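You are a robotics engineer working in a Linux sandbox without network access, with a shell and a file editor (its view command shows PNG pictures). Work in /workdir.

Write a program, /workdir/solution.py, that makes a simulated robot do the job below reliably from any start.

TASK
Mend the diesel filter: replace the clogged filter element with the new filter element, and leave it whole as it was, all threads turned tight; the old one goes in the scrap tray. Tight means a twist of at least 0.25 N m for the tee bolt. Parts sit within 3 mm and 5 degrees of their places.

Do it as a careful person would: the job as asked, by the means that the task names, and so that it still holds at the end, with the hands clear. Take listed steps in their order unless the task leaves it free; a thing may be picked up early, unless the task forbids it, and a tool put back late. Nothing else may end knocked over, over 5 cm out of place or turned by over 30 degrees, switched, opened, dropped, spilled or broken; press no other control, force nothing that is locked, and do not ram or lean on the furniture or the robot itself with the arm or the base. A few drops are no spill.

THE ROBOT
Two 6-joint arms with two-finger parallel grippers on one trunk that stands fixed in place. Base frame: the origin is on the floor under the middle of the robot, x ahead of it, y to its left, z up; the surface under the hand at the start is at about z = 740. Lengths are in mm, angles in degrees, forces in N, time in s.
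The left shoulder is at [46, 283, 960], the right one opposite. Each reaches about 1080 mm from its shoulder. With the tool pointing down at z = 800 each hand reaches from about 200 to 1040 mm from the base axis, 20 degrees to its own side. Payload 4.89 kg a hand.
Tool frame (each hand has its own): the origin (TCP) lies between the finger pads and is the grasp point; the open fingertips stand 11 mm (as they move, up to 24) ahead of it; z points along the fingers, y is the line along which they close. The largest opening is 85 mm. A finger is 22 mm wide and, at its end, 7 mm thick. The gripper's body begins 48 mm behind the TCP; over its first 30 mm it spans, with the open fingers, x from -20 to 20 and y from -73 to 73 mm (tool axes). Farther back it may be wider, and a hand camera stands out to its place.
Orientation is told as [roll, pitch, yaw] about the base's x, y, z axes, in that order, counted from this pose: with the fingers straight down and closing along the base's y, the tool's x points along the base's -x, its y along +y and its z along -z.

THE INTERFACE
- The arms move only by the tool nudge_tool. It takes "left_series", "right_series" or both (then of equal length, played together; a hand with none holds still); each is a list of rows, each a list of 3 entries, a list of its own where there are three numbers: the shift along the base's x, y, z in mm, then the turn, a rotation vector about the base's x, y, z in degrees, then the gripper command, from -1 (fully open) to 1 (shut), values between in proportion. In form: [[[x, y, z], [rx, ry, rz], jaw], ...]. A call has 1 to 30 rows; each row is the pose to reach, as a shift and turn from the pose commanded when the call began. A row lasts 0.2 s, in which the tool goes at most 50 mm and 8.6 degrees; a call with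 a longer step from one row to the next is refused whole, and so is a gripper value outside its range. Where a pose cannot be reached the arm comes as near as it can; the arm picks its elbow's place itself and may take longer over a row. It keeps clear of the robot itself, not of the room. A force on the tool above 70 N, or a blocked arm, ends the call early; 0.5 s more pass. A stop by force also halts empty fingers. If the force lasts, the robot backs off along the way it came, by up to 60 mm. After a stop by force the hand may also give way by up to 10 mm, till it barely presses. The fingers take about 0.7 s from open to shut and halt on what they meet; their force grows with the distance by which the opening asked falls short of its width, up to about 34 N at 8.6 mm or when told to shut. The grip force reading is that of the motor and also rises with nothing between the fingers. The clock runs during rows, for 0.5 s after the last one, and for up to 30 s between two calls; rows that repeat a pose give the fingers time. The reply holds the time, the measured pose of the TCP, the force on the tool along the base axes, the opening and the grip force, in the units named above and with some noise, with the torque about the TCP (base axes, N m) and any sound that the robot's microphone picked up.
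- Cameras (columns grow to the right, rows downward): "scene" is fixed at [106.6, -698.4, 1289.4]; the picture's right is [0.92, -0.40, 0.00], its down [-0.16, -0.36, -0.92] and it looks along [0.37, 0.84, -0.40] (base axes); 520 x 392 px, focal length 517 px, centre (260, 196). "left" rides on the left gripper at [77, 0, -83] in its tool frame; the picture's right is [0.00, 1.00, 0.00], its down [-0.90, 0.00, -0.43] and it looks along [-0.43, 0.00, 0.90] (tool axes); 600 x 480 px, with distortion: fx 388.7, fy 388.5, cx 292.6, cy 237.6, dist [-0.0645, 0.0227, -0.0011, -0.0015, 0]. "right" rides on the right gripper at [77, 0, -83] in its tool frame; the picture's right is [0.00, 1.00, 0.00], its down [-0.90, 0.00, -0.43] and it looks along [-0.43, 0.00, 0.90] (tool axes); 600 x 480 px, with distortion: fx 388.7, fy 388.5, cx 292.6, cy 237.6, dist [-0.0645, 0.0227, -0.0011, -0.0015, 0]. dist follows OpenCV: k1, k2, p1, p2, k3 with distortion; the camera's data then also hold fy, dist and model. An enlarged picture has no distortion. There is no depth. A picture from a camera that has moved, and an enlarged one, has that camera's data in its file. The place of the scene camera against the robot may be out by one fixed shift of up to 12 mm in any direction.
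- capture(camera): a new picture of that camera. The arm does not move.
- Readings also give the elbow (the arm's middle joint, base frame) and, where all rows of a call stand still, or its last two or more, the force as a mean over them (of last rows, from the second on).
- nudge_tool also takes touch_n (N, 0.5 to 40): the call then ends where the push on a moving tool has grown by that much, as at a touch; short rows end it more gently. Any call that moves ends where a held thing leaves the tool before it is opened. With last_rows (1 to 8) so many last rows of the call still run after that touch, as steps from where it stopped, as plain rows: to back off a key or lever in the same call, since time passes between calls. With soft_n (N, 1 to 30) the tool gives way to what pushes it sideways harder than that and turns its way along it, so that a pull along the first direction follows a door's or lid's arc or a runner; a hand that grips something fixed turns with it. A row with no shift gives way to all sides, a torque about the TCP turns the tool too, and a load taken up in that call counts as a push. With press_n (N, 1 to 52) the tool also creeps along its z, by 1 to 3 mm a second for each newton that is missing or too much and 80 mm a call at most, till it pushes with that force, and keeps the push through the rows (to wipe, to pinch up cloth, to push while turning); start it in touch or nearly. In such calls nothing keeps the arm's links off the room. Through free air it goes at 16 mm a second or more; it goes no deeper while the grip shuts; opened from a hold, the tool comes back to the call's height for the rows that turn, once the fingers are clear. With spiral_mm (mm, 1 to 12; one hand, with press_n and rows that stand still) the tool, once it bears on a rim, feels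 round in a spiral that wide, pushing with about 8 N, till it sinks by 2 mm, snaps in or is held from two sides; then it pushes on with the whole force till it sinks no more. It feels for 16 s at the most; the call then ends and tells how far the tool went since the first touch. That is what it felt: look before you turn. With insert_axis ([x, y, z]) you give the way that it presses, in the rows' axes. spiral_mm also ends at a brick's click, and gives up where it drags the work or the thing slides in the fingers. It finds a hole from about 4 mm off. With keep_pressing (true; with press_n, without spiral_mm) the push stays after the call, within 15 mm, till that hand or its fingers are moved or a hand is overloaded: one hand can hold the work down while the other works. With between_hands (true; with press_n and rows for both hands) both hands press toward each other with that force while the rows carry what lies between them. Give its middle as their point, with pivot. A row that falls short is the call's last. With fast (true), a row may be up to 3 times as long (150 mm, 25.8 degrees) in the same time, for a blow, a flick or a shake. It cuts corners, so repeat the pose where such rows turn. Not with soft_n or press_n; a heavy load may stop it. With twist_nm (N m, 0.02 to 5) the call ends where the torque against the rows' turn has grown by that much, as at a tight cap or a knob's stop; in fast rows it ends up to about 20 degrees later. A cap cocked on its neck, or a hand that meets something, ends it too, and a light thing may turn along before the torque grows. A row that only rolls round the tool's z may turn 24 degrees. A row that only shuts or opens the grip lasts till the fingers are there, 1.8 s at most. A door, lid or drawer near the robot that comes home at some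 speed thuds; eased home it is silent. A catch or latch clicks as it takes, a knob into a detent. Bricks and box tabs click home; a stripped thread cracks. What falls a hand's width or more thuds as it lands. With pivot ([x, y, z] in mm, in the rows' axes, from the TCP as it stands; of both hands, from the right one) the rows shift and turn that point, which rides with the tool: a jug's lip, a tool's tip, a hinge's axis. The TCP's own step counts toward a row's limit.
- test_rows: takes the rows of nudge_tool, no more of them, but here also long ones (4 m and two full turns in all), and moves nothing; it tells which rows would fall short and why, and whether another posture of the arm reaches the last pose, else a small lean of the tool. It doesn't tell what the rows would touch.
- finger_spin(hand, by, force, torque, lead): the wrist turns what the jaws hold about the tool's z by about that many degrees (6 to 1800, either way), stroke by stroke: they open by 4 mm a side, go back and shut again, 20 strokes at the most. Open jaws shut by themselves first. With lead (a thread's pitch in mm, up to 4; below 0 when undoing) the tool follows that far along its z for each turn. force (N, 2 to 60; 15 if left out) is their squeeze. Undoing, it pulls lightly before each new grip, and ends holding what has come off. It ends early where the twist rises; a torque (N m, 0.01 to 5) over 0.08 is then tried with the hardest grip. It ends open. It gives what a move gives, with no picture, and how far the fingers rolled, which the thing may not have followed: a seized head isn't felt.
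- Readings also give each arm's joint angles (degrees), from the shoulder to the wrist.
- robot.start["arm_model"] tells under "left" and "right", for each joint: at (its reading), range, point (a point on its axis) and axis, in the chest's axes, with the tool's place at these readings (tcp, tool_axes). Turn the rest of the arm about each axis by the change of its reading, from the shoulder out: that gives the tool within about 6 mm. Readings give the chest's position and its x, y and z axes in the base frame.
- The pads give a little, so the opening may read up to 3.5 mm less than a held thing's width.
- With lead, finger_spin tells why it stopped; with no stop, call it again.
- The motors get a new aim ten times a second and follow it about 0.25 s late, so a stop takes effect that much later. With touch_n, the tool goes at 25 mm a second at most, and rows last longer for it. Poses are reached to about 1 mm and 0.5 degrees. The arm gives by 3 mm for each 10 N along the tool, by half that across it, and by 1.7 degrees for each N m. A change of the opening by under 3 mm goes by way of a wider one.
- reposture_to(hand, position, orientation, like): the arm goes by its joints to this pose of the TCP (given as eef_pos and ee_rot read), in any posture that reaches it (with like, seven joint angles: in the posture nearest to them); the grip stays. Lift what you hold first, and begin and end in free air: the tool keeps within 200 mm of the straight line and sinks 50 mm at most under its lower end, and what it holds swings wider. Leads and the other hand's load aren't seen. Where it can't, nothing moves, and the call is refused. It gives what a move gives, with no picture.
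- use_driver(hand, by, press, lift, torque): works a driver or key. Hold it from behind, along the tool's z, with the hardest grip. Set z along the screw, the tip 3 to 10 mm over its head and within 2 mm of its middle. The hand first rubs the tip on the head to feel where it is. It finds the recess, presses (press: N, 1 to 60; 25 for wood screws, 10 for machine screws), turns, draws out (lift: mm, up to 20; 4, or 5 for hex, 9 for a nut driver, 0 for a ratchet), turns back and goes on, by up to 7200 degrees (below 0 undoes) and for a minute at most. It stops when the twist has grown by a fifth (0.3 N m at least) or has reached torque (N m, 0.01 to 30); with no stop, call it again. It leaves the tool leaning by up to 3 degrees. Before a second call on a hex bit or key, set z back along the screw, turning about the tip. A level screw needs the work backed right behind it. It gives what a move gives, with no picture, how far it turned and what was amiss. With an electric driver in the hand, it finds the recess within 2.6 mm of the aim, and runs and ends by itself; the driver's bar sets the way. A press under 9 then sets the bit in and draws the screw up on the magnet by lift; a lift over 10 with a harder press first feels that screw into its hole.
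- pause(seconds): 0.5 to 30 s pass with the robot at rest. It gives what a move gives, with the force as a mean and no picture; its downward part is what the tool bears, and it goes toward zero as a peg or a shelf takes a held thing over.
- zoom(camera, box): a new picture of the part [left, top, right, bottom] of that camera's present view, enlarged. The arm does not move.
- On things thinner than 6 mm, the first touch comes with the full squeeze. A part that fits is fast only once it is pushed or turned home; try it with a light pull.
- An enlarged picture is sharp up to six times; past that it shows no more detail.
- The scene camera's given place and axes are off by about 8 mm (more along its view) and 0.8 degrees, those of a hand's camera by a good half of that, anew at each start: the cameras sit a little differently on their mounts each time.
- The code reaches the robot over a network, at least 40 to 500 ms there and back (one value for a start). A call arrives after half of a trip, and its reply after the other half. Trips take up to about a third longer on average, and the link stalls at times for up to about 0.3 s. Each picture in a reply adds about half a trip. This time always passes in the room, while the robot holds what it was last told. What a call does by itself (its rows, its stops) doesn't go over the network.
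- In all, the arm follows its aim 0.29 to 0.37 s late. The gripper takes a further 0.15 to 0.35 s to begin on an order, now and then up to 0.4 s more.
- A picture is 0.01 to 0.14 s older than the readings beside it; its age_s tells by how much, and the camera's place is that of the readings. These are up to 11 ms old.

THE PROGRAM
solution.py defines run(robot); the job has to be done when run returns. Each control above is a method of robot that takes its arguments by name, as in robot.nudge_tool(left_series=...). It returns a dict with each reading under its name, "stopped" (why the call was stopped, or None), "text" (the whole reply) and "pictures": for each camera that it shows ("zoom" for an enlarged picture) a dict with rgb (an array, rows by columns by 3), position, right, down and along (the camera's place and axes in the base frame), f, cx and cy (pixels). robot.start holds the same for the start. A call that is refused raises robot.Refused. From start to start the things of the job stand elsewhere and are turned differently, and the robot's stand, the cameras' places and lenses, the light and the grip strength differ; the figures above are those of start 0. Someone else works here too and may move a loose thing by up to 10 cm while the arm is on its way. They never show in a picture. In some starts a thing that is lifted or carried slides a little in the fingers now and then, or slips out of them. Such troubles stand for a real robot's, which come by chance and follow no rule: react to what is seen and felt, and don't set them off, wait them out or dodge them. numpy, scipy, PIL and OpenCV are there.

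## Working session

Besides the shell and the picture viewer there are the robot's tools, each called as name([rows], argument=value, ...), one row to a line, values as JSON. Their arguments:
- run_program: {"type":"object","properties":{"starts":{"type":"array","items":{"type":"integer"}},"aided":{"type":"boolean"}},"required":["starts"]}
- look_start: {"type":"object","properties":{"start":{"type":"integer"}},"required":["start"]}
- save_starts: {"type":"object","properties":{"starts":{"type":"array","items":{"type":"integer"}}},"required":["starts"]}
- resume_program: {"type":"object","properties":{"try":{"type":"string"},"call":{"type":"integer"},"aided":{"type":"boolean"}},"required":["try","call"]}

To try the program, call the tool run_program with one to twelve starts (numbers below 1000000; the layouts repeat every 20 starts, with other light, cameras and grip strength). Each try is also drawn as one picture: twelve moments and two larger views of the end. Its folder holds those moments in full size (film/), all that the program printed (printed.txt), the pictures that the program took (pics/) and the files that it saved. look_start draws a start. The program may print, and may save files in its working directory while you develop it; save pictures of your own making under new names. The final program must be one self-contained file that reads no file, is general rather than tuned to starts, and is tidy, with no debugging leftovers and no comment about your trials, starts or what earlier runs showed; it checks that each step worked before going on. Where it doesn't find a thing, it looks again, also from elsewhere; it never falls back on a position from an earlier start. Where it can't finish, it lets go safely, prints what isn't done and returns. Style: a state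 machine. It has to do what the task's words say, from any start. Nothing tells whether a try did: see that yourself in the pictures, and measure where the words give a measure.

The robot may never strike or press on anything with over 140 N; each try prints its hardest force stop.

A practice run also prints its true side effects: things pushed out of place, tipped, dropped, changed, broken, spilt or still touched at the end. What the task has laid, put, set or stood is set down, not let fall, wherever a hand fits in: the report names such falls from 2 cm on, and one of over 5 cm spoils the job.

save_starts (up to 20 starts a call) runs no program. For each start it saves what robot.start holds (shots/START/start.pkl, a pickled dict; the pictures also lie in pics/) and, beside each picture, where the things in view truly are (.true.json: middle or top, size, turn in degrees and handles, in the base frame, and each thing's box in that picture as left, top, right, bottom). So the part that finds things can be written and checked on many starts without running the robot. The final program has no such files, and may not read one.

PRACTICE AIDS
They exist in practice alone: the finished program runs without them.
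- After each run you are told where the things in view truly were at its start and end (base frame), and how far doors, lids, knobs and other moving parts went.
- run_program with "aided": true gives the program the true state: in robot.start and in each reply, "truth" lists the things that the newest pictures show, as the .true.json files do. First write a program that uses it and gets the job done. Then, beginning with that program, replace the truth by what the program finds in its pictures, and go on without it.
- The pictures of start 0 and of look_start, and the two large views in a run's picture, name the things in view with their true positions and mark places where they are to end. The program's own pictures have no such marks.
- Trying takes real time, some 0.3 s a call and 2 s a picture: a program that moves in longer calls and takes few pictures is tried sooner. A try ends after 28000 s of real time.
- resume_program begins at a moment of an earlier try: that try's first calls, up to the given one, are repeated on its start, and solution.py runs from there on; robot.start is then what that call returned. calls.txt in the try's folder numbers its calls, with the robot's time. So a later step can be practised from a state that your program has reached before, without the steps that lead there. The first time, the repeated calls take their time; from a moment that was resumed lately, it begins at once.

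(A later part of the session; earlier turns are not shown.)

```bash
cd /workdir; cat src/a_head.py src/b_shapes.py src/c_vision.py
```

```text
"""Replaces the clogged element of the diesel filter, with the left hand.

The tee bolt is unscrewed, and the lid is set aside with the loose bolt hanging in it. The
clogged element goes to the scrap tray, the new one into the housing, the lid back on, and the
bolt is screwed down to a measured twist. Things are found by fitting their outlines to pictures
of the hand camera. Lengths are in mm, angles in degrees; a pose is a 4 x 4 matrix.
"""
import heapq
from collections import Counter, namedtuple
from functools import lru_cache
from itertools import count, product

import cv2
import numpy as np
from scipy import ndimage
from scipy.spatial.transform import Rotation

X, Y, UP = np.eye(3)


# ---------------------------------------------------------------- geometry

def unit(v):
    v = np.asarray(v, float)
    return v / np.maximum(np.linalg.norm(v, axis=-1, keepdims=True), 1e-9)


def shift(x=0.0, y=0.0, z=0.0):
    pose = np.eye(4)
    pose[:3, 3] = x, y, z
    return pose


def turn(x=0.0, y=0.0, z=0.0):
    """The pose that turns by a rotation vector."""
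    pose = np.eye(4)
    pose[:3, :3] = cv2.Rodrigues(np.radians([x, y, z]))[0]
    return pose


def inverse(pose):
    return np.linalg.inv(pose)


def carry(pose, points):
    """Points given in a pose's own axes, in the axes that the pose is given in."""
    return np.asarray(points, float) @ pose[:3, :3].T + pose[:3, 3]


def moved_to(pose, position):
    pose = pose.copy()
    pose[:3, 3] = position
    return pose


def at_height(pose, z):
    return moved_to(pose, [pose[0, 3], pose[1, 3], z])


def raised(pose, lift):
    return shift(z=lift) @ pose


def rotation_between(a, b):
    return Rotation.from_matrix(b[:3, :3] @ a[:3, :3].T).as_rotvec(degrees=True)


def difference(a, b):
    """How unlike two poses are: mm and degrees together."""
    return np.linalg.norm(a[:3, 3] - b[:3, 3]) + np.linalg.norm(rotation_between(a, b))


def angle_between(a, b):
    return float(np.degrees(np.arccos(np.clip(unit(a) @ unit(b), -1, 1))))


def swing(a, b):
    """The shortest turn that takes direction a to direction b."""
    axis = np.cross(a, b)
    if np.linalg.norm(axis) < 1e-6:
        axis = np.cross(a, X if abs(a[0]) < 0.9 else Y)
    return turn(*unit(axis) * angle_between(a, b))


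def tilt(pose):
    return angle_between(pose[:3, 2], UP)


def heading(v):
    return float(np.degrees(np.arctan2(v[1], v[0])))


def wrap(angle, period=360.0):
    return (angle + period / 2) % period - period / 2


def apart(a, b):
    """The distance between two poses, seen from above."""
    return float(np.linalg.norm(a[:2, 3] - b[:2, 3]))


def ramp(value, zero, one):
    return np.clip((value - zero) / (one - zero), 0, 1)


# ---------------------------------------------------------------- shapes

class Body:
    """A profile of (height, radius) corners, swept round an axis or round a rectangular core."""

    CELL, RIM = 0.25, 8.0

    def __init__(self, profile, colour=None, core=(0, 0), pose=np.eye(4)):
        self.profile = np.array(profile, float)
        self.colour, self.core, self.pose = colour, np.array(core, float), pose
        self.sides = np.roll(self.profile, -1, axis=0) - self.profile
        self.normals = unit(self.sides[:, ::-1] * [-1, 1])
        self._make_distances()
        self._make_rings()

    def _make_distances(self):
        self.low = np.array([self.profile[:, 0].min() - self.RIM, -self.RIM])
        self.high = self.profile.max(axis=0) + self.RIM
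        corners = np.where((self.profile == 0) & [False, True], -self.RIM, self.profile)
        solid = np.zeros(((self.high - self.low) / self.CELL).astype(int) + 2, np.uint8)
        cells = np.rint((corners - self.low) / self.CELL).astype(np.int32)
        cv2.fillPoly(solid, [cells[:, ::-1].copy()], 1)
        self.distances = self.CELL * (ndimage.distance_transform_edt(1 - solid)
                                      - ndimage.distance_transform_edt(solid))

    def _make_rings(self):
        points, outward, corner = [], [], []
        for i, (z, r) in enumerate(self.profile):
            if r == 0:
                continue
            number = 4 * int(np.clip(r / 2, 4, 14))
            angles = (np.arange(number) + 0.5) * 2 * np.pi / number
            spokes = [(np.sign(n) * self.core, n) for n in np.c_[np.cos(angles), np.sin(angles)]]
            if self.core.any():
                spokes += [((n + t * n[::-1]) * self.core, n) for t in np.linspace(-1, 1, 14)
                           for n in np.array([[1, 0], [0, 1], [-1, 0], [0, -1]])]
            points += [[*(foot + r * n), z] for foot, n in spokes]
            outward += [[*n, 0] for _, n in spokes]
            corner += [i] * len(spokes)
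        self.points, self.outward, self.corner = map(np.array, (points, outward, corner))
        sides = self.sides[self.corner]
        halfway = self.points + (sides[:, :1] * UP + sides[:, 1:] * self.outward) / 2
        self.skin = np.vstack([self.points, halfway[sides[:, 0] > 20]])
        self.bands = [self.points[(self.corner == i) | (self.corner == i + 1)] for i in sorted(set(corner))]

    def distance(self, points):
        """The signed distance of points, given in the body's axes, from its surface."""
        radius = np.linalg.norm(np.maximum(abs(points[..., :2]) - self.core, 0), axis=-1)
        place = np.stack([points[..., 2], radius], axis=-1)
        near = np.clip(place, self.low, self.high)
        cell = np.rint((near - self.low) / self.CELL).astype(int)
        return self.distances[cell[..., 0], cell[..., 1]] + np.linalg.norm(place - near, axis=-1)

    def outline(self, eye):
        """Points on the contours that an eye would see, and the outward way at each."""
        sight = unit(eye - self.points)
        before, after = (n[:, :1] * UP + n[:, 1:] * self.outward
                         for n in (self.normals[self.corner - 1], self.normals[self.corner]))
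        facing = [(n * sight).sum(axis=1) > 0 for n in (before, after)]
        convex = (self.normals[self.corner - 1] * self.sides[self.corner]).sum(axis=1) < 0
        contour = (facing[0] != facing[1]) & convex
        across = unit(np.cross(np.cross(UP, self.outward), sight))
        across *= np.where((across * (before + after)).sum(axis=1, keepdims=True) < 0, -1, 1)
        points, ways = [self.points[contour]], [across[contour]]
        reach, bearing = max(np.hypot(*eye[:2]), 1e-6), np.arctan2(eye[1], eye[0])
        for (z, r), (dz, dr) in zip(self.profile, self.sides):
            if dz > 8 and dr == 0 and r < reach and not self.core.any():
                heights = z + np.arange(2, dz - 1, 3.0)
                for angle in bearing + np.arccos(r / reach) * np.array([-1, 1]):
                    way = np.tile([np.cos(angle), np.sin(angle), 0], (len(heights), 1))
                    points.append(r * way + heights[:, None] * UP)
                    ways.append(way)
        return np.vstack(points), np.vstack(ways)


class Thing(namedtuple("Thing", "shape pose")):
    """A shape, which is a tuple of bodies, at a pose."""

    def at(self, pose):
        return Thing(self.shape, pose)

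    def distance(self, points):
        return np.min([body.distance(carry(inverse(self.pose @ body.pose), points))
                       for body in self.shape], axis=0)

    def points(self):
        """Points on the rims of its bodies, and more of them between."""
        return np.vstack([carry(self.pose @ body.pose, body.skin) for body in self.shape])


def element_shape(colour):
    return (Body([(-36, 9.3), (-36, 26), (-35, 27), (35, 27), (36, 26), (36, 9.3)], colour),)


# Elements and lid have their origin at half height, the bolt under its head with its bar
# along x. The housing, its board and the tray have theirs on the bench.
NEW, OLD = element_shape("gold"), element_shape("sooty")
LID = (Body([(-36, 35), (-36, 38.5), (-32, 38.5), (-31, 37.3), (16, 37.3), (20, 32), (20, 17),
             (35, 17), (36, 15.7), (36, 5), (14, 5), (14, 35)], "blue"),)
BOLT = (Body([(0, 0), (0, 10.5), (22.5, 10.5), (24, 9.5), (24, 0)], "gold"),
        Body([(-27, 0), (-27, 4), (-26, 5), (26, 5), (27, 4), (27, 0)], "gold",
             pose=shift(z=16) @ turn(y=90)),
        Body([(-82, 0), (-82, 3), (-81, 4), (0, 4), (0, 0)], "steel"))
HOUSING = (Body([(35, 0), (35, 25), (72, 43.5), (108, 43.5), (108, 40), (104, 40), (104, 29),
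                 (80, 29), (80, 7), (104, 7), (104, 0)]),
           Body([(103, 29), (103, 31), (104, 31), (104, 29)], "sooty"))
SOCKET = shift(-50, 65, 14)
FITTINGS = (Body([(-2, 0), (-2, 10), (38, 10), (38, 5.5), (0, 5.5), (0, 0)], "gold", pose=SOCKET),
            Body([(12, 0), (12, 2), (100, 2), (100, 0)], core=(0, 38), pose=shift(x=46)),
            *(Body([(43, 0), (43, 8), (67, 8), (67, 0)], pose=shift(z=90) @ turn(x=side))
              for side in (-90, 90)))
BOARD = (Body([(0, 0), (0, 2), (10.5, 2), (12, 0.5), (12, 0)], "solid", core=(68, 98)),)
TRAY = (Body([(0, 0), (0, 9), (24, 12), (25, 11), (24, 10), (4, 7), (4, 0)], "steel", core=(48, 48)),)

HALF = 36.0                 # half the height of an element, and of the lid
SHANK = 82.0                # the length of the bolt's shank
ELEMENT_SEAT = 116.0        # the middle of a seated element, over the bench
LID_SEAT = 140.0            # the middle of the seated lid, over the bench
TRAY_FLOOR = 4.0
THREAD = 8.0                # the length of thread that the bolt is screwed in by
PITCH = 1.25
FULL_OPENING = 85.0


def fingertip(opening):
    """How far the fingertips stand ahead of the TCP."""
    return float(np.interp(opening, [0, 22, 34, 54, 75, 85], [24, 24, 23, 20.5, 15, 11]))


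def finger_boxes(opening):
    """The fingers and their links as pairs of opposite corners in the tool's axes."""
    tip, gap = fingertip(opening), opening / 2
    boxes = []
    for side in (-1, 1):
        boxes += [((-11, side * gap, tip - 12), (11, side * (gap + 9), tip)),
                  ((-11, side * gap, tip - 38), (11, side * (gap + 15), tip - 12)),
                  ((-19, side * (gap + 1), -48), (19, side * (gap + 30), tip - 38))]
    return boxes


def filled(boxes, spacing):
    return np.array([point for box in boxes for point in
                     product(*(np.linspace(a, b, 2 + int(abs(b - a) / spacing)) for a, b in zip(*box)))])


@lru_cache
def hand_points(opening):
    """Points that fill the fingers, the gripper's body and the camera, in the tool's axes."""
    reach = max(opening / 2 + 30, 50)
    body = [((-20, -reach, -78), (20, reach, -48)), ((-38, -38, -150), (38, 38, -78)),
            ((-56, -20, -120), (97, 20, -78))]
    return np.vstack([filled(finger_boxes(opening), 9), filled(body, 18)])


WRIST_LENGTH = 242.0
WRIST_POINTS = filled([((-45, -45, -45), (45, 45, 90)), ((50, -50, -45), (150, 185, 45))], 40)


# ---------------------------------------------------------------- pictures

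def sample(image, pixels):
    """An image's values at (column, row) places; zero outside of it."""
    flat = pixels.reshape(-1, 2)[:, ::-1].T
    planes = [image] if image.ndim == 2 else cv2.split(image)
    values = np.stack([ndimage.map_coordinates(p, flat, order=1) for p in planes], axis=-1)
    return values.reshape(pixels.shape[:-1] + image.shape[2:])


class View:
    """One picture without distortion, with its camera and its colours relative to the bench's."""

    def __init__(self, picture, bench_tone=None):
        self.focal = np.array([picture["f"], picture.get("fy", picture["f"])], float)
        self.centre = np.array([picture["cx"], picture["cy"]], float)
        matrix = np.diag([*self.focal, 1.0])
        matrix[:2, 2] = self.centre
        distortion = np.asarray(picture.get("dist", np.zeros(5)), float)
        rgb = cv2.undistort(np.asarray(picture["rgb"], np.float32), matrix, distortion)
        self.rgb = cv2.GaussianBlur(rgb, (0, 0), 0.7)
        self.told = shift(*picture["position"])
        axes = np.array([picture["right"], picture["down"], picture["along"]], float).T
        self.told[:3, :3] = Rotation.from_matrix(axes).as_matrix()
        self.pose = self.told
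        self.clear = np.zeros(rgb.shape[:2], np.float32)
        self.clear[3:-3, 3:-3] = 1
        red, green, blue = cv2.split(np.log(cv2.GaussianBlur(rgb, (0, 0), 1.2) + 4))
        tones = np.stack([red - blue, 2 * green - red - blue, (red + green + blue) / 3], axis=-1)
        self.bench_tone = self._bench_tone(tones) if bench_tone is None else bench_tone
        self.colours = self._colours(tones - self.bench_tone)

    @staticmethod
    def _bench_tone(tones):
        """The bench is the greenest of the pale tones that fill much of a picture."""
        tones = cv2.blur(tones, (5, 5))[::3, ::3].reshape(-1, 3)
        tones = tones[(tones[:, 2] > np.log(55)) & (tones[:, 2] < np.log(245))]
        counts, warm, green = np.histogram2d(tones[:, 0], tones[:, 1], (50, 50), ((-0.7, 0.55), (-0.15, 0.35)))
        counts = ndimage.gaussian_filter(counts, 1.2)
        peaks = np.argwhere((counts == ndimage.maximum_filter(counts, 5)) & (counts >= 0.2 * counts.max()))
        i, j = peaks[np.argmax(peaks[:, 1])]
        off = np.hypot((tones[:, 0] - warm[i:i + 2].mean()) / 2.5, tones[:, 1] - green[j:j + 2].mean())
        return np.median(tones[np.argsort(off)[:1500]], axis=0)

    def _colours(self, tones):
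        warm, green, light = cv2.split(tones.astype(np.float32))
        glare = ramp(self.rgb[..., :2].min(axis=-1), 235, 250) * ramp(green - 0.55 * warm, -0.09, -0.05)
        bench = ramp(abs(green), 0.07, 0.04) * ramp(abs(warm), 0.2, 0.12) * ramp(light, -1.2, -0.9)
        mirroring = ramp(green, -0.16, -0.21) * ramp(warm, 0.2, 0.1) * ramp(light, -0.25, -0.45)
        shine = ramp(self.rgb.max(axis=-1), 245, 253) * ramp(light, 0.05, 0.15)
        return {
            "bench": bench,
            "solid": 1 - bench,
            "blue": np.maximum(ramp(warm, -0.1, -0.22) * ramp(green, -0.03, -0.1), 0.8 * mirroring),
            "gold": np.maximum(ramp(warm, 0.1, 0.25) * ramp(green, 0.03, 0.11), 0.7 * glare),
            "sooty": (ramp(light + 1.1 * np.maximum(warm, 0), 0.05, -0.2) * ramp(warm, -0.15, 0.0)
                      * ramp(green + 0.08 * light, 0.0, -0.06) * ramp(light, -0.1, -0.3)),
            "steel": (np.maximum(ramp(green, -0.035, -0.065), shine) * ramp(abs(warm), 0.3, 0.18)
                      * ramp(light, -1.3, -0.9)),
        }

    @property
    def eye(self):
        return self.pose[:3, 3]

    def project(self, points):
        local = (points - self.eye) @ self.pose[:3, :3]
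        return local[..., :2] / np.maximum(local[..., 2:], 5.0) * self.focal + self.centre

    def scale(self, point):
        """Pixels for each mm at a point."""
        return self.focal[0] / max((point - self.eye) @ self.pose[:3, 2], 30.0)

    def paint(self, image, points, value):
        corners = np.rint(np.clip(self.project(points), -3000, 3000) * 8).astype(np.int32)
        cv2.fillConvexPoly(image, cv2.convexHull(corners), value, shift=3)

    def paint_bodies(self, image, pose, bodies, value):
        for body in bodies:
            for band in body.bands:
                self.paint(image, carry(pose @ body.pose, band), value)

    def hide_fingers(self, tool, opening):
        for box in finger_boxes(opening):
            spans = np.sort(box, axis=0) + [[-0.7], [0.7]]
            self.paint(self.clear, carry(tool, list(product(*spans.T))), 0)

    def bare_bench(self):
        """Where the bench shows; small patches of its colour are something else."""
        patches, _ = ndimage.label(cv2.blur(self.colours["bench"], (5, 5)) * self.clear > 0.5)
        large = np.bincount(patches.ravel()) > 0.04 * patches.size
        return (large[patches] & (patches > 0)).astype(np.float32)

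    def sees(self, points, things):
        """Which points lie in the picture, hidden by neither the fingers nor one of the things."""
        seen = sample(self.clear, self.project(points)) > 0.99
        steps = np.r_[2, 4, 7, np.arange(10, 60, 5), np.arange(60, 220, 10)]
        rays = points[:, None] + unit(self.eye - points)[:, None] * steps[:, None]
        for thing in things:
            seen[seen] = thing.distance(rays[seen]).min(axis=1, initial=1) > -0.7
        return seen


# ---------------------------------------------------------------- fitting outlines

class Edges:
    """The edges of one thing in one view: where it should show them, and where they are found."""

    def __init__(self, view, thing, others, reach):
        self.view = view
        bodies = [body for body in thing.shape if body.colour]
        covered = np.zeros_like(view.clear)
        for other in others:
            view.paint_bodies(covered, other.pose, [b for b in other.shape if b.colour == bodies[0].colour], -1)
        view.paint_bodies(covered, thing.pose, bodies, 1)
        pieces = []
        for body in bodies:
            points, ways = body.outline(carry(inverse(thing.pose @ body.pose), view.eye))
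            pieces.append((carry(body.pose, points), carry(body.pose, points + ways), [body.colour] * len(points)))
        points, beside, colours = (np.concatenate(p) for p in zip(*pieces))
        pixels = view.project(carry(thing.pose, points))
        ways = unit(view.project(carry(thing.pose, beside)) - pixels)
        behind = sample(covered, pixels + 3 * ways)
        outer = abs(behind) < 0.5       # against neither the thing itself nor another of its colour
        seen = view.sees(carry(thing.pose, points), [thing, *others])
        seen &= sample(view.clear, pixels + 3 * ways) > 0.99
        self.all_outer = (behind < 0.5).sum()
        self.points, self.ways, self.outer = points[seen], ways[seen], outer[seen]
        self.scale = view.scale(thing.pose[:3, 3])
        self._search(pixels[seen], colours[seen], max(2.5, reach * self.scale))

    def _search(self, pixels, colours, reach):
        """Looks across each edge for a sharp step that has the thing's colour on its inner side."""
        steps = np.arange(-int(reach) - 6, int(reach) + 7)
        lines = pixels[:, None] + self.ways[:, None] * steps[:, None]
        rgb = sample(self.view.rgb, lines)
        slope = np.linalg.norm(np.gradient(rgb, axis=1), axis=-1)
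        sharp = slope / (slope + 2 + 0.04 * rgb.mean(axis=-1))
        own = np.zeros_like(slope)
        for colour in set(colours):
            own[colours == colour] = sample(self.view.colours[colour], lines[colours == colour])
        own = ndimage.uniform_filter1d(own, 3, axis=1)
        inner, beyond = np.roll(own, 3, axis=1), np.roll(own, -3, axis=1)
        likely = np.where(self.outer[:, None], (0.1 + inner) * (1.25 - beyond), 0.1 + np.maximum(inner, beyond))
        peak = (slope >= np.roll(slope, 1, axis=1)) & (slope >= np.roll(slope, -1, axis=1))
        merit = sharp * likely * peak * sample(self.view.clear, lines) * (abs(steps) <= reach)
        best = np.clip(np.argmax(merit * np.exp(-0.5 * (steps / reach) ** 2), axis=1), 1, len(steps) - 2)
        rows = np.arange(len(best))
        left, top, right = (slope[rows, best + k] for k in (-1, 0, 1))
        self.off = steps[best] + np.clip(0.5 * (right - left) / np.maximum(2 * top - left - right, 1e-3), -1, 1)
        self.found = pixels + self.ways * self.off[:, None]
        self.merit = np.minimum(merit[rows, best], 1.0)

    def misses(self, pose):
        return ((self.view.project(carry(pose, self.points)) - self.found) * self.ways).sum(axis=1)

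    def hits(self):
        """How many points of the outer edge are where they should be."""
        near = abs(self.off) < 1.0 + 0.7 * self.scale
        return float((near * ramp(self.merit, 0.15, 0.45))[self.outer].sum())


Fit = namedtuple("Fit", "thing support shown")
COARSE, FINE = (14, 10, 7, 5), (3, 2, 1.2, 1.2)     # how far edges are looked for, round by round
LIKELY, SURE = 0.33, 0.6                            # shares of an outline that the pictures bear out


def fit_things(model, spread, views, others=(), reaches=COARSE + FINE):
    """Fits the numbers x of model(x), a list of things, to the views; spread is how far each may stray.

    Gives x, and for each thing the share of its visible outline that the pictures bear out and
    the share of its outline that is visible."""
    spread = np.asarray(spread, float)
    x, free = np.zeros(len(spread)), np.flatnonzero(spread)

    def edges_of(things, reach):
        return [[Edges(view, thing, [*things[:i], *things[i + 1:], *others], reach) for view in views]
                for i, thing in enumerate(things)]

    def misses(x, edges):
        return np.concatenate([e.misses(thing.pose) for thing, row in zip(model(x), edges) for e in row])

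    for reach in reaches:
        edges = edges_of(model(x), reach)
        flat = [e for row in edges for e in row]
        merit = np.concatenate([e.merit * np.where(e.outer, 1, 0.7 if reach < 4 else 0.2) for e in flat])
        slack = np.concatenate([np.full(len(e.off), max(0.5, 0.3 * reach * e.scale)) for e in flat])
        miss = misses(x, edges)
        slopes = np.stack([(misses(x + 0.01 * np.eye(len(x))[i], edges) - miss) / 0.01 for i in free], axis=1)
        step = np.zeros(len(free))
        for widen in (3, 2, 1, 1, 1):
            weight = merit / (slack ** 2 + ((miss + slopes @ step) / widen) ** 2)
            normal = slopes.T @ (slopes * weight[:, None]) + np.diag(spread[free] ** -2)
            step = -np.linalg.solve(normal, slopes.T @ (weight * miss) + x[free] / spread[free] ** 2)
        x[free] += step
    things, fits = model(x), []
    for thing, row in zip(things, edges_of(things, 2.5)):
        shown = sum(e.outer.sum() for e in row)
        fits.append(Fit(thing, sum(e.hits() for e in row) / max(shown, 12),
                        shown / max(sum(e.all_outer for e in row), 1)))
    return x, fits


def nudged(pose, x):
    """A pose shifted by x[:3] and turned in its place by x[3:], in the base's axes."""
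    return moved_to(turn(*x[3:6]) @ pose, pose[:3, 3] + x[:3])


def fit_thing(thing, spread, views, others=(), reaches=COARSE + FINE):
    return fit_things(lambda x: [thing.at(nudged(thing.pose, x))], spread, views, others, reaches)[1][0]


def lumpiness(views, colour, radius, places):
    """How much each place looks like the middle of a lump of one colour and of about this radius."""
    angles = np.arange(8) * np.pi / 4
    total, weights = 0.0, 0.0
    for view in views:
        sight = unit(places - view.eye)
        across = unit(np.cross(sight, view.pose[:3, 0]))
        ring = (np.cos(angles)[:, None] * across[..., None, :]
                + np.sin(angles)[:, None] * np.cross(sight, across)[..., None, :])
        image = cv2.blur(view.colours[colour] * view.clear, (7, 7))
        rings = [view.project(places[..., None, :] + k * radius * ring) for k in (0.45, 0.85, 1.7)]
        core, edge, beyond = (sample(image, pixels).mean(axis=-1) for pixels in rings)
        on_bench = sample(view.colours["bench"], rings[2]).mean(axis=-1)
        seen = sample(view.clear, view.project(places))
        total += seen * (0.4 * core + 0.6 * edge - 0.7 * beyond) * (1 + 0.5 * on_bench)
        weights += seen
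    return total / (weights + 0.2)


def lumps(views, colour, radius, heights, middle, span):
    """The likely places for such a lump within a span of some point, best first."""
    steps = np.arange(-span, span + 1, 5.0)
    grid = np.stack(np.meshgrid(middle[0] + steps, middle[1] + steps, heights, indexing="ij"), axis=-1)
    score = np.dstack([lumpiness(views, colour, radius, grid[:, :, i]) for i in range(len(heights))])
    score = ndimage.gaussian_filter(score, (1, 1, 0))
    peaks = (score == ndimage.maximum_filter(score, (7, 7, 9))) & (score > 0.2)
    return grid[peaks][np.argsort(-score[peaks])]


def bar_heading(views, pose):
    """The turn about its own axis that lays the bar of a bolt at this pose on the brass in the views."""
    angles = np.arange(-90, 90, 3.0)
    bar = [(x, y, 16) for x in (-25, -21, -17, 17, 21, 25) for y in (-3, 0, 3)]
    points = np.array([carry(pose @ turn(z=angle), bar) for angle in angles])
    brass = sum(sample(view.colours["gold"] * view.clear, view.project(points)).mean(axis=1) for view in views)
    return angles[np.argmax(ndimage.gaussian_filter1d(brass, 2, mode="wrap"))]
```

```bash
cd /workdir; cat src/d_arm.py src/e_scene.py
```

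```text
# ---------------------------------------------------------------- the arm

DOWN = np.diag([-1.0, 1.0, -1.0, 1.0])
FREE, LOADED, GENTLE = 40.0, 20.0, 3.0      # mm for each row
TOUCH, TUG, PRESS = 4.0, 9.0, 12.0          # N


class Setback(Exception):
    """A step did not work out."""


def pointing_down(position, yaw=0.0, lean=(0, 0)):
    return shift(*position) @ turn(*lean) @ turn(z=yaw) @ DOWN


def bearing_of(tool):
    """The yaw and the lean that pointing_down takes; the yaw is counted as the wrist reaches it."""
    lean = swing(-UP, tool[:3, 2])
    yaw = wrap(heading(-(lean.T @ tool)[:3, 0]) + 30) - 30
    return np.array([yaw, *rotation_between(np.eye(4), lean)[:2]])


def backed_off(tool, distance):
    """A tool pose moved up, as steeply as it can be without a finger crossing what lies between them."""
    return shift(*distance * unit(UP - tool[2, 1] * tool[:3, 1])) @ tool


def line(start, goal, step):
    """Tool poses from start to goal that gather and lose speed gradually."""
    first, last = (np.r_[tool[:3, 3], bearing_of(tool)] for tool in (start, goal))
    change = last - first
    rows = np.arange(3 + int(max(np.linalg.norm(change[:3]) / step, abs(change[3:]).sum() / 8)))
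    pace = np.minimum(np.minimum(rows, rows[::-1]) + 1, 3)
    return [pointing_down(x[:3], x[3], x[4:]) for x in first + np.outer(pace.cumsum() / pace.sum(), change)]


class Arm:
    """One arm with its gripper and its latest readings."""

    def __init__(self, robot, side):
        self.robot, self.side, self.reply = robot, side, robot.start
        self.shoulder = np.array(robot.start["arm_model"][side]["point"][1]) + robot.start["chest position"]
        self.aim = self.pose            # the pose last commanded
        self.jaw = -1.0
        self.held_width = None

    @property
    def pose(self):
        pose = shift(*self.reply[f"{self.side}_eef_pos"])
        pose[:3, :3] = Rotation.from_euler("xyz", self.reply[f"{self.side}_ee_rot"], degrees=True).as_matrix()
        return pose @ DOWN

    @property
    def opening(self):
        return self.reply[f"{self.side}_opening"]

    @property
    def pull(self):
        """The downward force on the tool."""
        return -self.reply.get(f"{self.side}_mean force", self.reply[f"{self.side}_ft_force"])[2]

    def _rows(self, poses):
        rows, before = [], np.zeros(3)
        for pose in poses:
            rotation = rotation_between(self.aim, pose)
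            if np.linalg.norm(rotation - before) > 180:
                rotation -= 360 * unit(rotation)
            rows.append([(pose[:3, 3] - self.aim[:3, 3]).tolist(), rotation.tolist(), self.jaw])
            before = rotation
        return {f"{self.side}_series": rows}

    def _play(self, poses, **options):
        """Moves through the poses. Gives the reason if one of the options ended that early."""
        for i in range(0, len(poses), 30):
            self.reply = self.robot.nudge_tool(**self._rows(poses[i:i + 30]), **options)
            stopped = self.reply["stopped"] or ""
            self.aim = self.pose if stopped or "press_n" in options else poses[:i + 30][-1]
            if self.held_width and ("left the tool" in stopped or self.opening < self.held_width - 5):
                self.held_width = None
                raise Setback("the part slipped out of the fingers")
            if stopped and options:
                return stopped
            if stopped or difference(self.pose, self.aim) > 12:
                self.aim = self.pose
                raise Setback(stopped or "the arm fell short of its aim")
        return ""

    def can_follow(self, corners):
        corners = [self.aim, *corners]
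        poses = [pose for a, b in zip(corners, corners[1:]) for pose in line(a, b, 100)[::-6][::-1]]
        return "short" not in self.robot.test_rows(**self._rows(poses))["text"]

    def go(self, goal, step=FREE):
        if difference(self.aim, goal) > 0.8:
            self._play([*line(self.aim, goal, step), goal])
            miss = np.r_[self.pose[:3, 3] - goal[:3, 3], rotation_between(goal, self.pose)]
            self.aim = nudged(goal, 0.2 * miss)

    def feel(self, goal, force=TOUCH):
        """Goes slowly toward a pose; tells whether something held the hand back."""
        return bool(self._play([*line(self.aim, goal, GENTLE), goal], touch_n=force))

    def press_home(self, reach):
        """Feels round for the way down from where the held part bears, and pushes it there."""
        self._play([self.aim] * 2, press_n=PRESS, spiral_mm=reach, insert_axis=[0, 0, -1])

    def roll(self, yaw, lift, step=22.5, first=0.0, **options):
        """Turns the upright hand to a yaw, rising by first before that and by lift meanwhile. Tells
        whether a twist ended it."""
        angle = yaw - bearing_of(self.aim)[0]
        shares = [0, 0] * bool(first) + [*np.linspace(0, 1, 2 + int(abs(angle) / step))[1:], 1, 1]
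        poses = [raised(self.aim @ turn(z=-share * angle), first + share * lift) for share in shares]
        return "torque" in self._play(poses, **options)

    def wind_up(self, twist):
        """Turns clockwise in small steps until the twist, read at rest, stays over the given one."""
        twists = [0.0, 0.0]
        for _ in range(16):
            self._play([self.aim @ turn(z=2)] * 2)
            twists.append(self.reply[f"{self.side}_wrist_torque"][2])
            if np.mean(twists[-3:]) > twist:
                print(f"  it holds a twist of {np.mean(twists[-3:]):.2f} N m")
                return True
        return False

    def wait(self, seconds):
        self.reply = self.robot.pause(seconds=seconds)

    def open(self, opening=FULL_OPENING):
        self.held_width = None
        jaw = 1 - 2 * opening / FULL_OPENING
        if jaw != self.jaw:
            self.jaw = jaw
            self._play([self.aim])

    def holds(self, width):
        """Whether the shut fingers have something of that width between them."""
        if self.jaw == 1 and width - 4.5 < self.opening < width + 4:
            self.held_width = self.opening
        return self.held_width is not None

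    def grip(self, width):
        self.jaw = 1.0
        self._play([self.aim] * 2)
        return self.holds(width)

    def bulk(self, tool, opening):
        """Points that fill the hand and the wrist at a tool pose."""
        wrist = carry(tool, (0, 0, -WRIST_LENGTH))
        elbow_axis = unit(np.cross(UP, wrist - self.shoulder))
        axes = np.array([unit(np.cross(elbow_axis, tool[:3, 2])), elbow_axis, tool[:3, 2]])
        return np.vstack([carry(tool, hand_points(round(opening))), wrist + WRIST_POINTS @ axes])


# ---------------------------------------------------------------- the scene

SHAPES = {"lid": LID, "bolt": BOLT, "tray": TRAY, "clogged element": OLD, "new element": NEW}
SEATS = {"lid": LID_SEAT, "bolt": LID_SEAT + HALF, "clogged element": ELEMENT_SEAT, "new element": ELEMENT_SEAT}
RADII = {"lid": 36, "bolt": 13, "tray": 52, "clogged element": 28, "new element": 28}


def attitudes(tilts, yaws):
    return [np.eye(4)] + [turn(z=yaw) @ turn(y=lean) for lean, yaw in product(tilts, yaws)]


# The ways in which each thing may stand or lie, counted from the middle of its coloured lump.
ATTITUDES = {"lid": attitudes((90, 130), range(0, 360, 45)),
             "bolt": [a @ turn(z=90) @ shift(z=-14) for a in attitudes((90,), range(0, 360, 24))],
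             "tray": attitudes((0,), (-30, 30)),
             "clogged element": attitudes((90,), range(0, 180, 45)),
             "new element": attitudes((90,), range(0, 180, 45))}


class Clutter:
    """The room taken by what has no model: all that no view has seen bare bench through."""

    CELL, SPAN, TALL, WALL = 6.0, np.array([330, 480, 0]), 100.0, 280.0

    def __init__(self, views, foot, known):
        self.low = foot[:3, 3] - self.SPAN
        size = ((2 * self.SPAN + (self.WALL + 40) * UP) / self.CELL).astype(int)
        cells = self.low + self.CELL * np.stack(np.indices(size), axis=-1)
        near = cells[:, :, :int(self.TALL / self.CELL)]
        free = np.any([sample(view.bare_bench(), view.project(near)) > 0.5 for view in views], axis=0)
        heights = np.where(free.any(axis=2), self.CELL * free.argmax(axis=2), self.TALL)
        heights[np.any([thing.distance(near).min(axis=2) < 18 for thing in known], axis=0)] = 0
        heights = ndimage.grey_opening(heights, 3)
        patches, _ = ndimage.label(ndimage.binary_opening(heights <= self.CELL, iterations=2))
        self.bare = patches == 1 + np.argmax(np.bincount(patches.ravel(), minlength=2)[1:])
        self.places = cells[:, :, 0]
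        ahead = self.places[..., 0]
        back = ndimage.maximum_filter1d(np.where(self.bare, ahead, foot[0, 3]).max(axis=0), 5)
        self.front = np.median(np.where(self.bare, ahead, foot[0, 3]).min(axis=0))
        self.heights = np.maximum(heights * (ahead > self.front), np.minimum(1.5 * (ahead - back), self.WALL))
        taken = cells[..., 2] - self.low[2] < np.where(self.bare, 0, self.heights)[..., None]
        self.distances = self.CELL * (ndimage.distance_transform_edt(~taken) - ndimage.distance_transform_edt(taken))

    def distance(self, points):
        cells = np.moveaxis((points - self.low) / self.CELL, -1, 0)
        return ndimage.map_coordinates(self.distances, cells, order=1, mode="nearest")


class Scene:
    """Where the filter stands, and where each loose thing was last seen."""

    def __init__(self, foot):
        self.foot, self.level = foot, foot[2, 3]
        self.fixtures = [Thing(shape, foot) for shape in (HOUSING, FITTINGS, BOARD)]
        self.socket = raised(foot @ SOCKET, SHANK)
        self.poses = {}
        self.clutter = []

    def things(self, without=()):
        return self.fixtures + [Thing(SHAPES[name], pose) for name, pose in self.poses.items() if name not in without]

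    def seat(self, name):
        return raised(self.foot, SEATS[name])

    def seated(self, name):
        pose = self.poses.get(name)
        return pose is not None and np.linalg.norm(pose[:3, 3] - self.seat(name)[:3, 3]) < 3 and tilt(pose) < 4

    def in_tray(self, name):
        x, y, z = carry(inverse(self.poses["tray"]), self.poses[name][:3, 3])
        return max(abs(x), abs(y)) < 36 and z < TRAY_FLOOR + HALF + 4

    def bolt_in_lid(self):
        if "bolt" not in self.poses or "lid" not in self.poses:
            return False
        x, y, z = carry(inverse(self.poses["bolt"]) @ self.poses["lid"], HALF * UP)
        return np.hypot(x, y) < 8 and -SHANK < z < 6

    def with_riders(self, name):
        """The things that are carried when this one is."""
        return [name, "bolt"] if name == "lid" and self.bolt_in_lid() else [name]

    def risk(self, points, without=()):
        """A measure of how closely points come to the bench and to things; infinite where they meet one."""
        gaps = [points[:, 2].min() - self.level] + [thing.distance(points).min() for thing in self.things(without)]
        if min(gaps) < 1.5:
            return np.inf
        return np.exp(-np.array(gaps + [c.distance(points).min() for c in self.clutter]) / 8).sum()

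    def headroom(self, points):
        """How far points have to be raised to be well clear of everything."""
        obstacles = self.things() + self.clutter
        for lift in np.arange(0, 300, 6.0) + max(self.level + 14 - points[:, 2].min(), 0):
            low = points[points[:, 2] + lift < self.level + Clutter.WALL + 15] + lift * UP
            if all(obstacle.distance(low).min(initial=99) > 14 for obstacle in obstacles):
                break
        return lift

    def free_place(self, name):
        """A place near the filter with room all round it, away from the bench's front edge."""
        clutter = self.clutter[0]
        room = clutter.CELL * ndimage.distance_transform_edt(clutter.bare)
        for thing in self.things(self.with_riders(name)):
            room = np.minimum(room, thing.distance(clutter.places + 10 * UP))
        offsets = clutter.places - self.foot[:3, 3]
        merit = np.minimum(room, 75) - 0.1 * np.linalg.norm(offsets, axis=-1) + 0.2 * np.minimum(offsets[..., 0], 0)
        return shift(*clutter.places.reshape(-1, 3)[np.argmax(merit)])

    def confirm(self, name, views, least=LIKELY):
        """Looks for a thing where it is thought to be; it is forgotten if it is not there."""
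        if name not in self.poses:
            return False
        thing, others = Thing(SHAPES[name], self.poses.pop(name)), self.things()
        spin = 5 * (tilt(thing.pose) > 4 or name in ("tray", "bolt"))
        near, far = (fit_thing(thing, (reaches[0], reaches[0], 0, 0, 0, spin), views, others, reaches)
                     for reaches in (FINE, COARSE + FINE))
        fit = far if far.support > max(near.support + 0.1, SURE) else near
        if fit.support > least:
            self.poses[name] = fit.thing.pose
        return name in self.poses

    def see_bolt_in_lid(self, views):
        """Looks for the bolt in the lid's hole, however far it stands out and however it is turned."""
        if self.bolt_in_lid():
            del self.poses["bolt"]
        fits, hole = [], self.poses["lid"] @ shift(z=HALF - 11)
        for out in np.arange(0, SHANK, 10):
            bolt = shift(z=11 + out) @ turn(z=bar_heading(views, hole @ shift(z=11 + out)))
            play, reaches = (5, (10, 7, 5)) if tilt(hole) > 20 else (out / 15, (5,))
            fits += fit_things(lambda x: [Thing(BOLT, hole @ turn(*x[:2]) @ shift(z=x[2]) @ turn(z=x[3]) @ bolt)],
                               (play, play, 5, 10), views, self.things(["bolt"]), reaches + FINE)[1]
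        best = max(fits, key=self.merit)
        if best.support > 0.45:
            self.poses["bolt"] = best.thing.pose
        return self.bolt_in_lid()

    def search(self, name, views, middle, span, hints=()):
        """The likely fits of a thing, in any attitude, within a span of some point, best first."""
        shape, others = SHAPES[name], self.things([name])
        spread = (15, 15, 0, 0, 0, 15) if name == "tray" else (15, 15, 15, 20, 20, 20)
        groups = [[shift(*spot) @ attitude for attitude in ATTITUDES[name]]
                  for spot in self._spots(name, views, middle, span)[:5]]
        groups += [[pose] for pose in (*hints, *self._holders(name, views))]
        fits = []
        for guesses in groups:
            rough = [fit_thing(Thing(shape, guess), spread, views, others, COARSE + FINE[:2]) for guess in guesses]
            fits.append(fit_thing(max(rough, key=self.merit).thing, spread, views, others, FINE))
        return sorted((fit for fit in fits if self.merit(fit) > LIKELY), key=self.merit, reverse=True)

    def merit(self, fit):
        """A fit's support, less if little of the thing shows or if it is sunk into something."""
        points = fit.thing.points()
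        gap = min(points[:, 2].min() - self.level,
                  *(other.distance(points).min() for other in self.things() if other.shape is not fit.thing.shape))
        return fit.support * ramp(fit.shown, 0, 0.4) * ramp(gap, -12, -5)

    def _holders(self, name, views):
        """The poses in which the filter itself would hold a thing."""
        if name == "bolt":
            return [self.socket @ turn(z=bar_heading(views, self.socket))]
        return [self.seat(name)] if name in SEATS else []

    def _spots(self, name, views, middle, span):
        """The lumps of a thing's colour; those in the clutter or in mid-air come last."""
        heights = [0] if name == "tray" else np.arange(min(RADII[name], 27), 200, 10)
        spots = lumps(views, SHAPES[name][0].colour, RADII[name], self.level + np.array(heights), middle, span)
        offsets = spots - self.foot[:3, 3]
        unlikely = (offsets[:, 2] > 80) & (np.linalg.norm(offsets[:, :2], axis=1) > 70)
        for clutter in self.clutter:
            unlikely |= (clutter.distance(spots) < 12) | (spots[:, 0] < clutter.front)
        return spots[np.argsort(unlikely, kind="stable")]

    def note(self, name, pose):
        """Keeps a pose. What is nearly seated, upright or on the bench is taken to be so, and a round
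        part's y axis is laid level."""
        if "element" in name and tilt(pose) > 90:
            pose = pose @ turn(y=180)
        if name in SEATS and np.linalg.norm(pose[:3, 3] - self.seat(name)[:3, 3]) < 3 and tilt(pose) < 6:
            pose = moved_to(turn(z=heading(pose[:3, 0])), self.seat(name)[:3, 3])
        elif tilt(pose) < 4:
            pose = shift(*pose[:3, 3]) @ turn(z=heading(pose[:3, 0]))
        elif name != "bolt":
            pose = shift(*pose[:3, 3]) @ turn(z=heading(pose[:3, 2])) @ turn(y=tilt(pose))
        gap = Thing(SHAPES[name], pose).points()[:, 2].min() - self.level
        self.poses[name] = raised(pose, -gap) if gap < 3 else pose
```

```bash
cd /workdir; cat src/f_hand.py
```

```text
# ---------------------------------------------------------------- handling

# A grip takes a part at a height along its axis, with that point a lead ahead of the TCP. The hand
# may be turned about the axis by any of the spins, and leant from it by any of the leans.
Grip = namedtuple("Grip", "height lead width opening spins leans cost")
Plan = namedtuple("Plan", "grip grasp target")

ROUND, LEANS = range(0, 360, 15), (0, -15, 15, -30, 30, -45, 45, -60, 60, -75, 75, -90, 90)
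HEAD_GRIP = Grip(27, 0, 22, 70, (0, 180), (0,), 0)
BAR_GRIP = Grip(27, 0, 54, 70, (90, 270), (0,), 0.5)
SHANK_GRIP = Grip(-30, 25, 8, 40, range(0, 360, 6), (-45, 45, -52, 52), 1)
BOSS_GRIP = Grip(44, 0, 34, 64, ROUND, (0,), 0)
NECK_GRIPS = (Grip(33.5, 15, 34, 85, ROUND, (-85, 85), 0.3),
              Grip(36, 14, 34, 85, ROUND, (-70, 70, -55, 55, -40, 40), 0.3))
BODY_GRIP = Grip(5, 0, 75, 85, ROUND, LEANS, 2)        # far from the middle of the weight: the lid may swivel
ELEMENT_GRIPS = [Grip(height, 0, 54, opening, ROUND, leans, cost)
                 for height, leans in ((21, LEANS), (0, (-90, 90)), (-21, [180 + lean for lean in LEANS]))
                 for opening, cost in ((85, 0), (66, 0.2))]
GRIPS = {"bolt": (HEAD_GRIP, BAR_GRIP, SHANK_GRIP), "lid": (BOSS_GRIP, *NECK_GRIPS, BODY_GRIP),
         "clogged element": ELEMENT_GRIPS, "new element": ELEMENT_GRIPS}
MOST_LEAN, MOST_COST = 70.0, 12.0
HOVER = 65.0
SAG = 22.0      # the room left under a carried part, in case it slides down in the fingers


class Hand:
    """The working hand: it looks, and it moves things about in the scene."""

    def __init__(self, robot, side):
        self.robot, self.arm = robot, Arm(robot, side)
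        self.scene = None
        self.mount = np.eye(4)          # how the camera really sits, against what it tells
        self.bench_tone = None
        self.grip = None
        self.load = {}                  # the poses of what it holds, in the tool's axes
        self.origins = {}               # where that was taken from
        self.snags = []                 # the tool poses on the way to which it met something

    def look(self):
        view = View(self.robot.capture(camera=self.arm.side)["pictures"][self.arm.side], self.bench_tone)
        view.pose = view.told @ self.mount
        view.hide_fingers(self.arm.pose, self.arm.opening)
        return view

    def look_from(self, point, lookouts, enough=None):
        """Views from the lookouts round a point that are in reach."""
        views = []
        for x, y, z, yaw, lean in lookouts:
            route = self._route(pointing_down(point + (x, y, z), yaw, (0, lean)))
            if len(views) != enough and self.arm.can_follow(route):
                self.travel(route[-1])
                views.append(self.look())
        return views

    def travel(self, goal):
        for corner in self._route(goal):
            self.arm.go(corner, LOADED if self.load else FREE)

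    def _route(self, goal):
        """Up, across and down, no higher than it takes to clear everything."""
        arm = self.arm
        low = min(arm.aim[2, 3], goal[2, 3])
        swept = [points for tool in line(at_height(arm.aim, low), at_height(goal, low), 20)
                 for points in (arm.bulk(tool, arm.opening), *(held.points() - SAG * UP for held in self._held(tool)))]
        clear = low + (self.scene.headroom(np.vstack(swept)) if self.scene else 0)
        return [at_height(pose, max(pose[2, 3], clear)) for pose in (arm.aim, goal)] + [goal]

    def _held(self, tool, without=()):
        return [Thing(SHAPES[name], tool @ pose) for name, pose in self.load.items() if name not in without]

    def _load_with(self, name, tool):
        """What the hand holds after it has gripped a part. The bolt sinks in the lid as that is lifted."""
        load = {name: inverse(tool) @ self.scene.poses[name]}
        if "bolt" in self.scene.with_riders(name)[1:]:
            bar = (inverse(self.scene.poses["lid"]) @ self.scene.poses["bolt"])[:3, 0]
            load["bolt"] = load["lid"] @ shift(z=HALF) @ turn(z=heading(bar))
        return load

    def _cost(self, tool, opening, without):
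        yaw, *lean = bearing_of(tool)
        if not -165 < yaw < 125 or np.hypot(*lean) > MOST_LEAN:
            return np.inf
        risk = self.scene.risk(self.arm.bulk(tool, opening), without)
        risk += 2 * sum(difference(tool, snag) < 20 for snag in self.snags)
        return risk + (np.hypot(*lean) / 60) ** 2 + abs(yaw) / 2000

    def pose_of(self, name):
        return self.arm.aim @ self.load[name] if name in self.load else self.scene.poses[name]

    def _grasps(self, name):
        """Each way to grasp a part, with its cost."""
        if name in self.load:
            yield 0.0, Plan(self.grip, inverse(self.load[name]), None)
            return
        pose, carried = self.scene.poses[name], self.scene.with_riders(name)
        for grip in GRIPS[name]:
            for spin, lean in product(grip.spins, grip.leans):
                grasp = shift(z=grip.height) @ turn(z=spin) @ turn(y=lean) @ shift(z=grip.lead) @ DOWN
                cost = grip.cost + self._cost(pose @ grasp, grip.opening, carried)
                for rider in carried[1:] if cost < np.inf else ():
                    fingers = carry(pose @ grasp, hand_points(grip.width))
                    gap = Thing(SHAPES[rider], self.scene.poses[rider]).distance(fingers).min()
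                    cost += 1 / gap if gap > 2 else np.inf
                yield cost, Plan(grip, grasp, None)

    def plan(self, name, targets):
        """The safest grasp that takes a part to one of the (pose, cost) targets, turned if need be."""
        pose, carried = self.pose_of(name), self.scene.with_riders(name)
        tickets = count()
        queue = [(cost, next(tickets), plan) for cost, plan in self._grasps(name)]
        heapq.heapify(queue)
        while queue and queue[0][0] < MOST_COST:
            cost, _, plan = heapq.heappop(queue)
            if plan.target is None:
                for (target, extra), spin in product(targets, ROUND):
                    target = nudged(target, (0, 0, 0, 0, 0, spin))
                    extra += 0.3 * bool(spin) + abs(wrap(spin)) / 200
                    extra += self._cost(target @ plan.grasp, plan.grip.opening, carried)
                    heapq.heappush(queue, (cost + extra, next(tickets), plan._replace(target=target)))
            else:
                pick, put = pose @ plan.grasp, plan.target @ plan.grasp
                if self.arm.can_follow([pick, raised(put, HOVER), put]):
                    return plan
        raise Setback(f"no safe grasp of the {name} was found")

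    def pick(self, name, plan):
        """Takes hold of a part, after a look from above and another from between the fingers."""
        scene, arm = self.scene, self.arm
        arm.open(plan.grip.opening)
        self.travel(backed_off(scene.poses[name] @ plan.grasp, HOVER))
        tool = self._still_there(name) @ plan.grasp
        arm.go(backed_off(tool, HOVER - 10))
        if arm.feel(tool):
            self.snags.append(tool)
            raise Setback(f"the hand met something on its way to the {name}")
        arm.go(self._still_there(name) @ plan.grasp)
        if not arm.grip(plan.grip.width):
            arm.open(plan.grip.opening)
            raise Setback(f"the fingers did not get the {name}")
        load = self._load_with(name, arm.pose)
        centring = shift(y=-carry(load[name], plan.grip.height * UP)[1])
        self.grip, self.load = plan.grip, {n: centring @ pose for n, pose in load.items()}
        self.origins = {n: scene.poses.pop(n) for n in load}
        rest = arm.aim
        if arm.feel(raised(rest, 2 * THREAD), TUG):
            arm.go(rest, GENTLE)
            self.release(plan.grip.opening)
            raise Setback(f"something holds the {name} back")
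        droop = tilt(self.origins[name]) - 85
        if len(load) > 1 and droop > 0:     # the bolt would slide out of a lid that hangs head down
            arm.go(nudged(arm.aim, [0, 0, 30, *-droop * self.origins[name][:3, 1]]), LOADED)

    def _still_there(self, name):
        before, view = self.scene.poses[name], self.look()
        for held in self._held(self.arm.pose):
            view.paint(view.clear, held.points(), 0)
        if not self.scene.confirm(name, [view]) or apart(before, self.scene.poses[name]) > 6:
            raise Setback(f"the {name} is no longer where it was")
        return self.scene.poses[name]

    def put(self, name, plan, depth, into=None):
        """Carries the held part to its target, lowers it by feel over the last depth and lets go."""
        arm = self.arm
        self.travel(raised(plan.target @ inverse(self.load[name]), depth + SAG))
        self._check_load(name)
        if into:
            self._still_there(into)
        goal = plan.target @ inverse(self.load[name])
        arm.go(raised(goal, depth))
        if not arm.feel(raised(goal, -10)):
            raise Setback(f"nothing bears the {name}")
        if any(apart(plan.target, seat) < 1 for seat in (self.scene.foot, self.scene.socket)):
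            self._seat(name, plan.target, goal)
        elif arm.pose[2, 3] > goal[2, 3] + 3:
            arm.feel(raised(goal, -10))
        self.release(plan.grip.opening)

    def _seat(self, name, target, goal):
        """Works a part that has stopped short down into its seat."""
        arm = self.arm
        for _ in range(2):
            if arm.pose[2, 3] > goal[2, 3] + 1.5:
                arm.press_home(7 if name == "bolt" else 4)
        if arm.pose[2, 3] > goal[2, 3] + 3:
            self._check_load(name)
            if (arm.pose @ self.load[name])[2, 3] > target[2, 3] + 3.5:
                raise Setback(f"the {name} does not go down")

    def _check_load(self, name):
        """Sees whether the part has slid along the fingers, and whether it fits much better askew."""
        tool, held, views = self.arm.pose, self.load[name], [self.look()]
        others = self.scene.things() + self._held(tool, [name])
        spin = 10 * (name == "bolt")

        def best_slide(guesses, spread):
            fits = []
            for guess in guesses:
                x, (fit,) = fit_things(
                    lambda x: [Thing(SHAPES[name], tool @ nudged(guess, [*x[:5], 0]) @ held @ turn(z=x[5]))],
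                    (*spread, spin), views, others, (7, 5) + FINE)
                fits.append((fit.support, nudged(guess, x * (1, 0, 1, 1, 1, 0))))
            return max(fits, key=lambda fit: fit[0])

        sags = [shift(z=sag) for sag in range(-7, 29, 7)]
        support, slide = best_slide(sags, (0.2 + spin / 2, 0.2, 8, 0, 0.2))
        _, guess = best_slide([turn(y=lean) @ sag for sag in sags for lean in (-12, -6, 0, 6, 12)], (5, 0.2, 8, 3, 5))
        askew = best_slide([turn(*lean) @ guess for lean in product((-5, 0, 5), repeat=2)], (5, 0.2, 8, 3, 5))
        if askew[0] > support + 0.15:
            support, slide = askew
        if support > LIKELY:
            self.load = {n: slide @ pose for n, pose in self.load.items()}

    def take_stock(self):
        """After a slip, expects the parts back where they came from; but fingers that lose the lid
        may have shut on the head of its bolt."""
        if self.arm.held_width or not self.load:
            return
        bolt = self.load.get("bolt")
        self.scene.poses.update({name: self.origins[name] for name in self.load})
        self.load = {}
        if bolt is not None and self.arm.holds(HEAD_GRIP.width):
            del self.scene.poses["bolt"]
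            self.grip, self.load = HEAD_GRIP, {"bolt": moved_to(bolt, HEAD_GRIP.height * UP)}
            self._check_load("bolt")

    def release(self, opening=FULL_OPENING):
        load, self.load = self.load, {}
        for name, held in load.items():
            self.scene.note(name, self.arm.pose @ held)
        self.arm.open(opening)
        self.arm.go(backed_off(self.arm.aim, HOVER + 15), LOADED)
```

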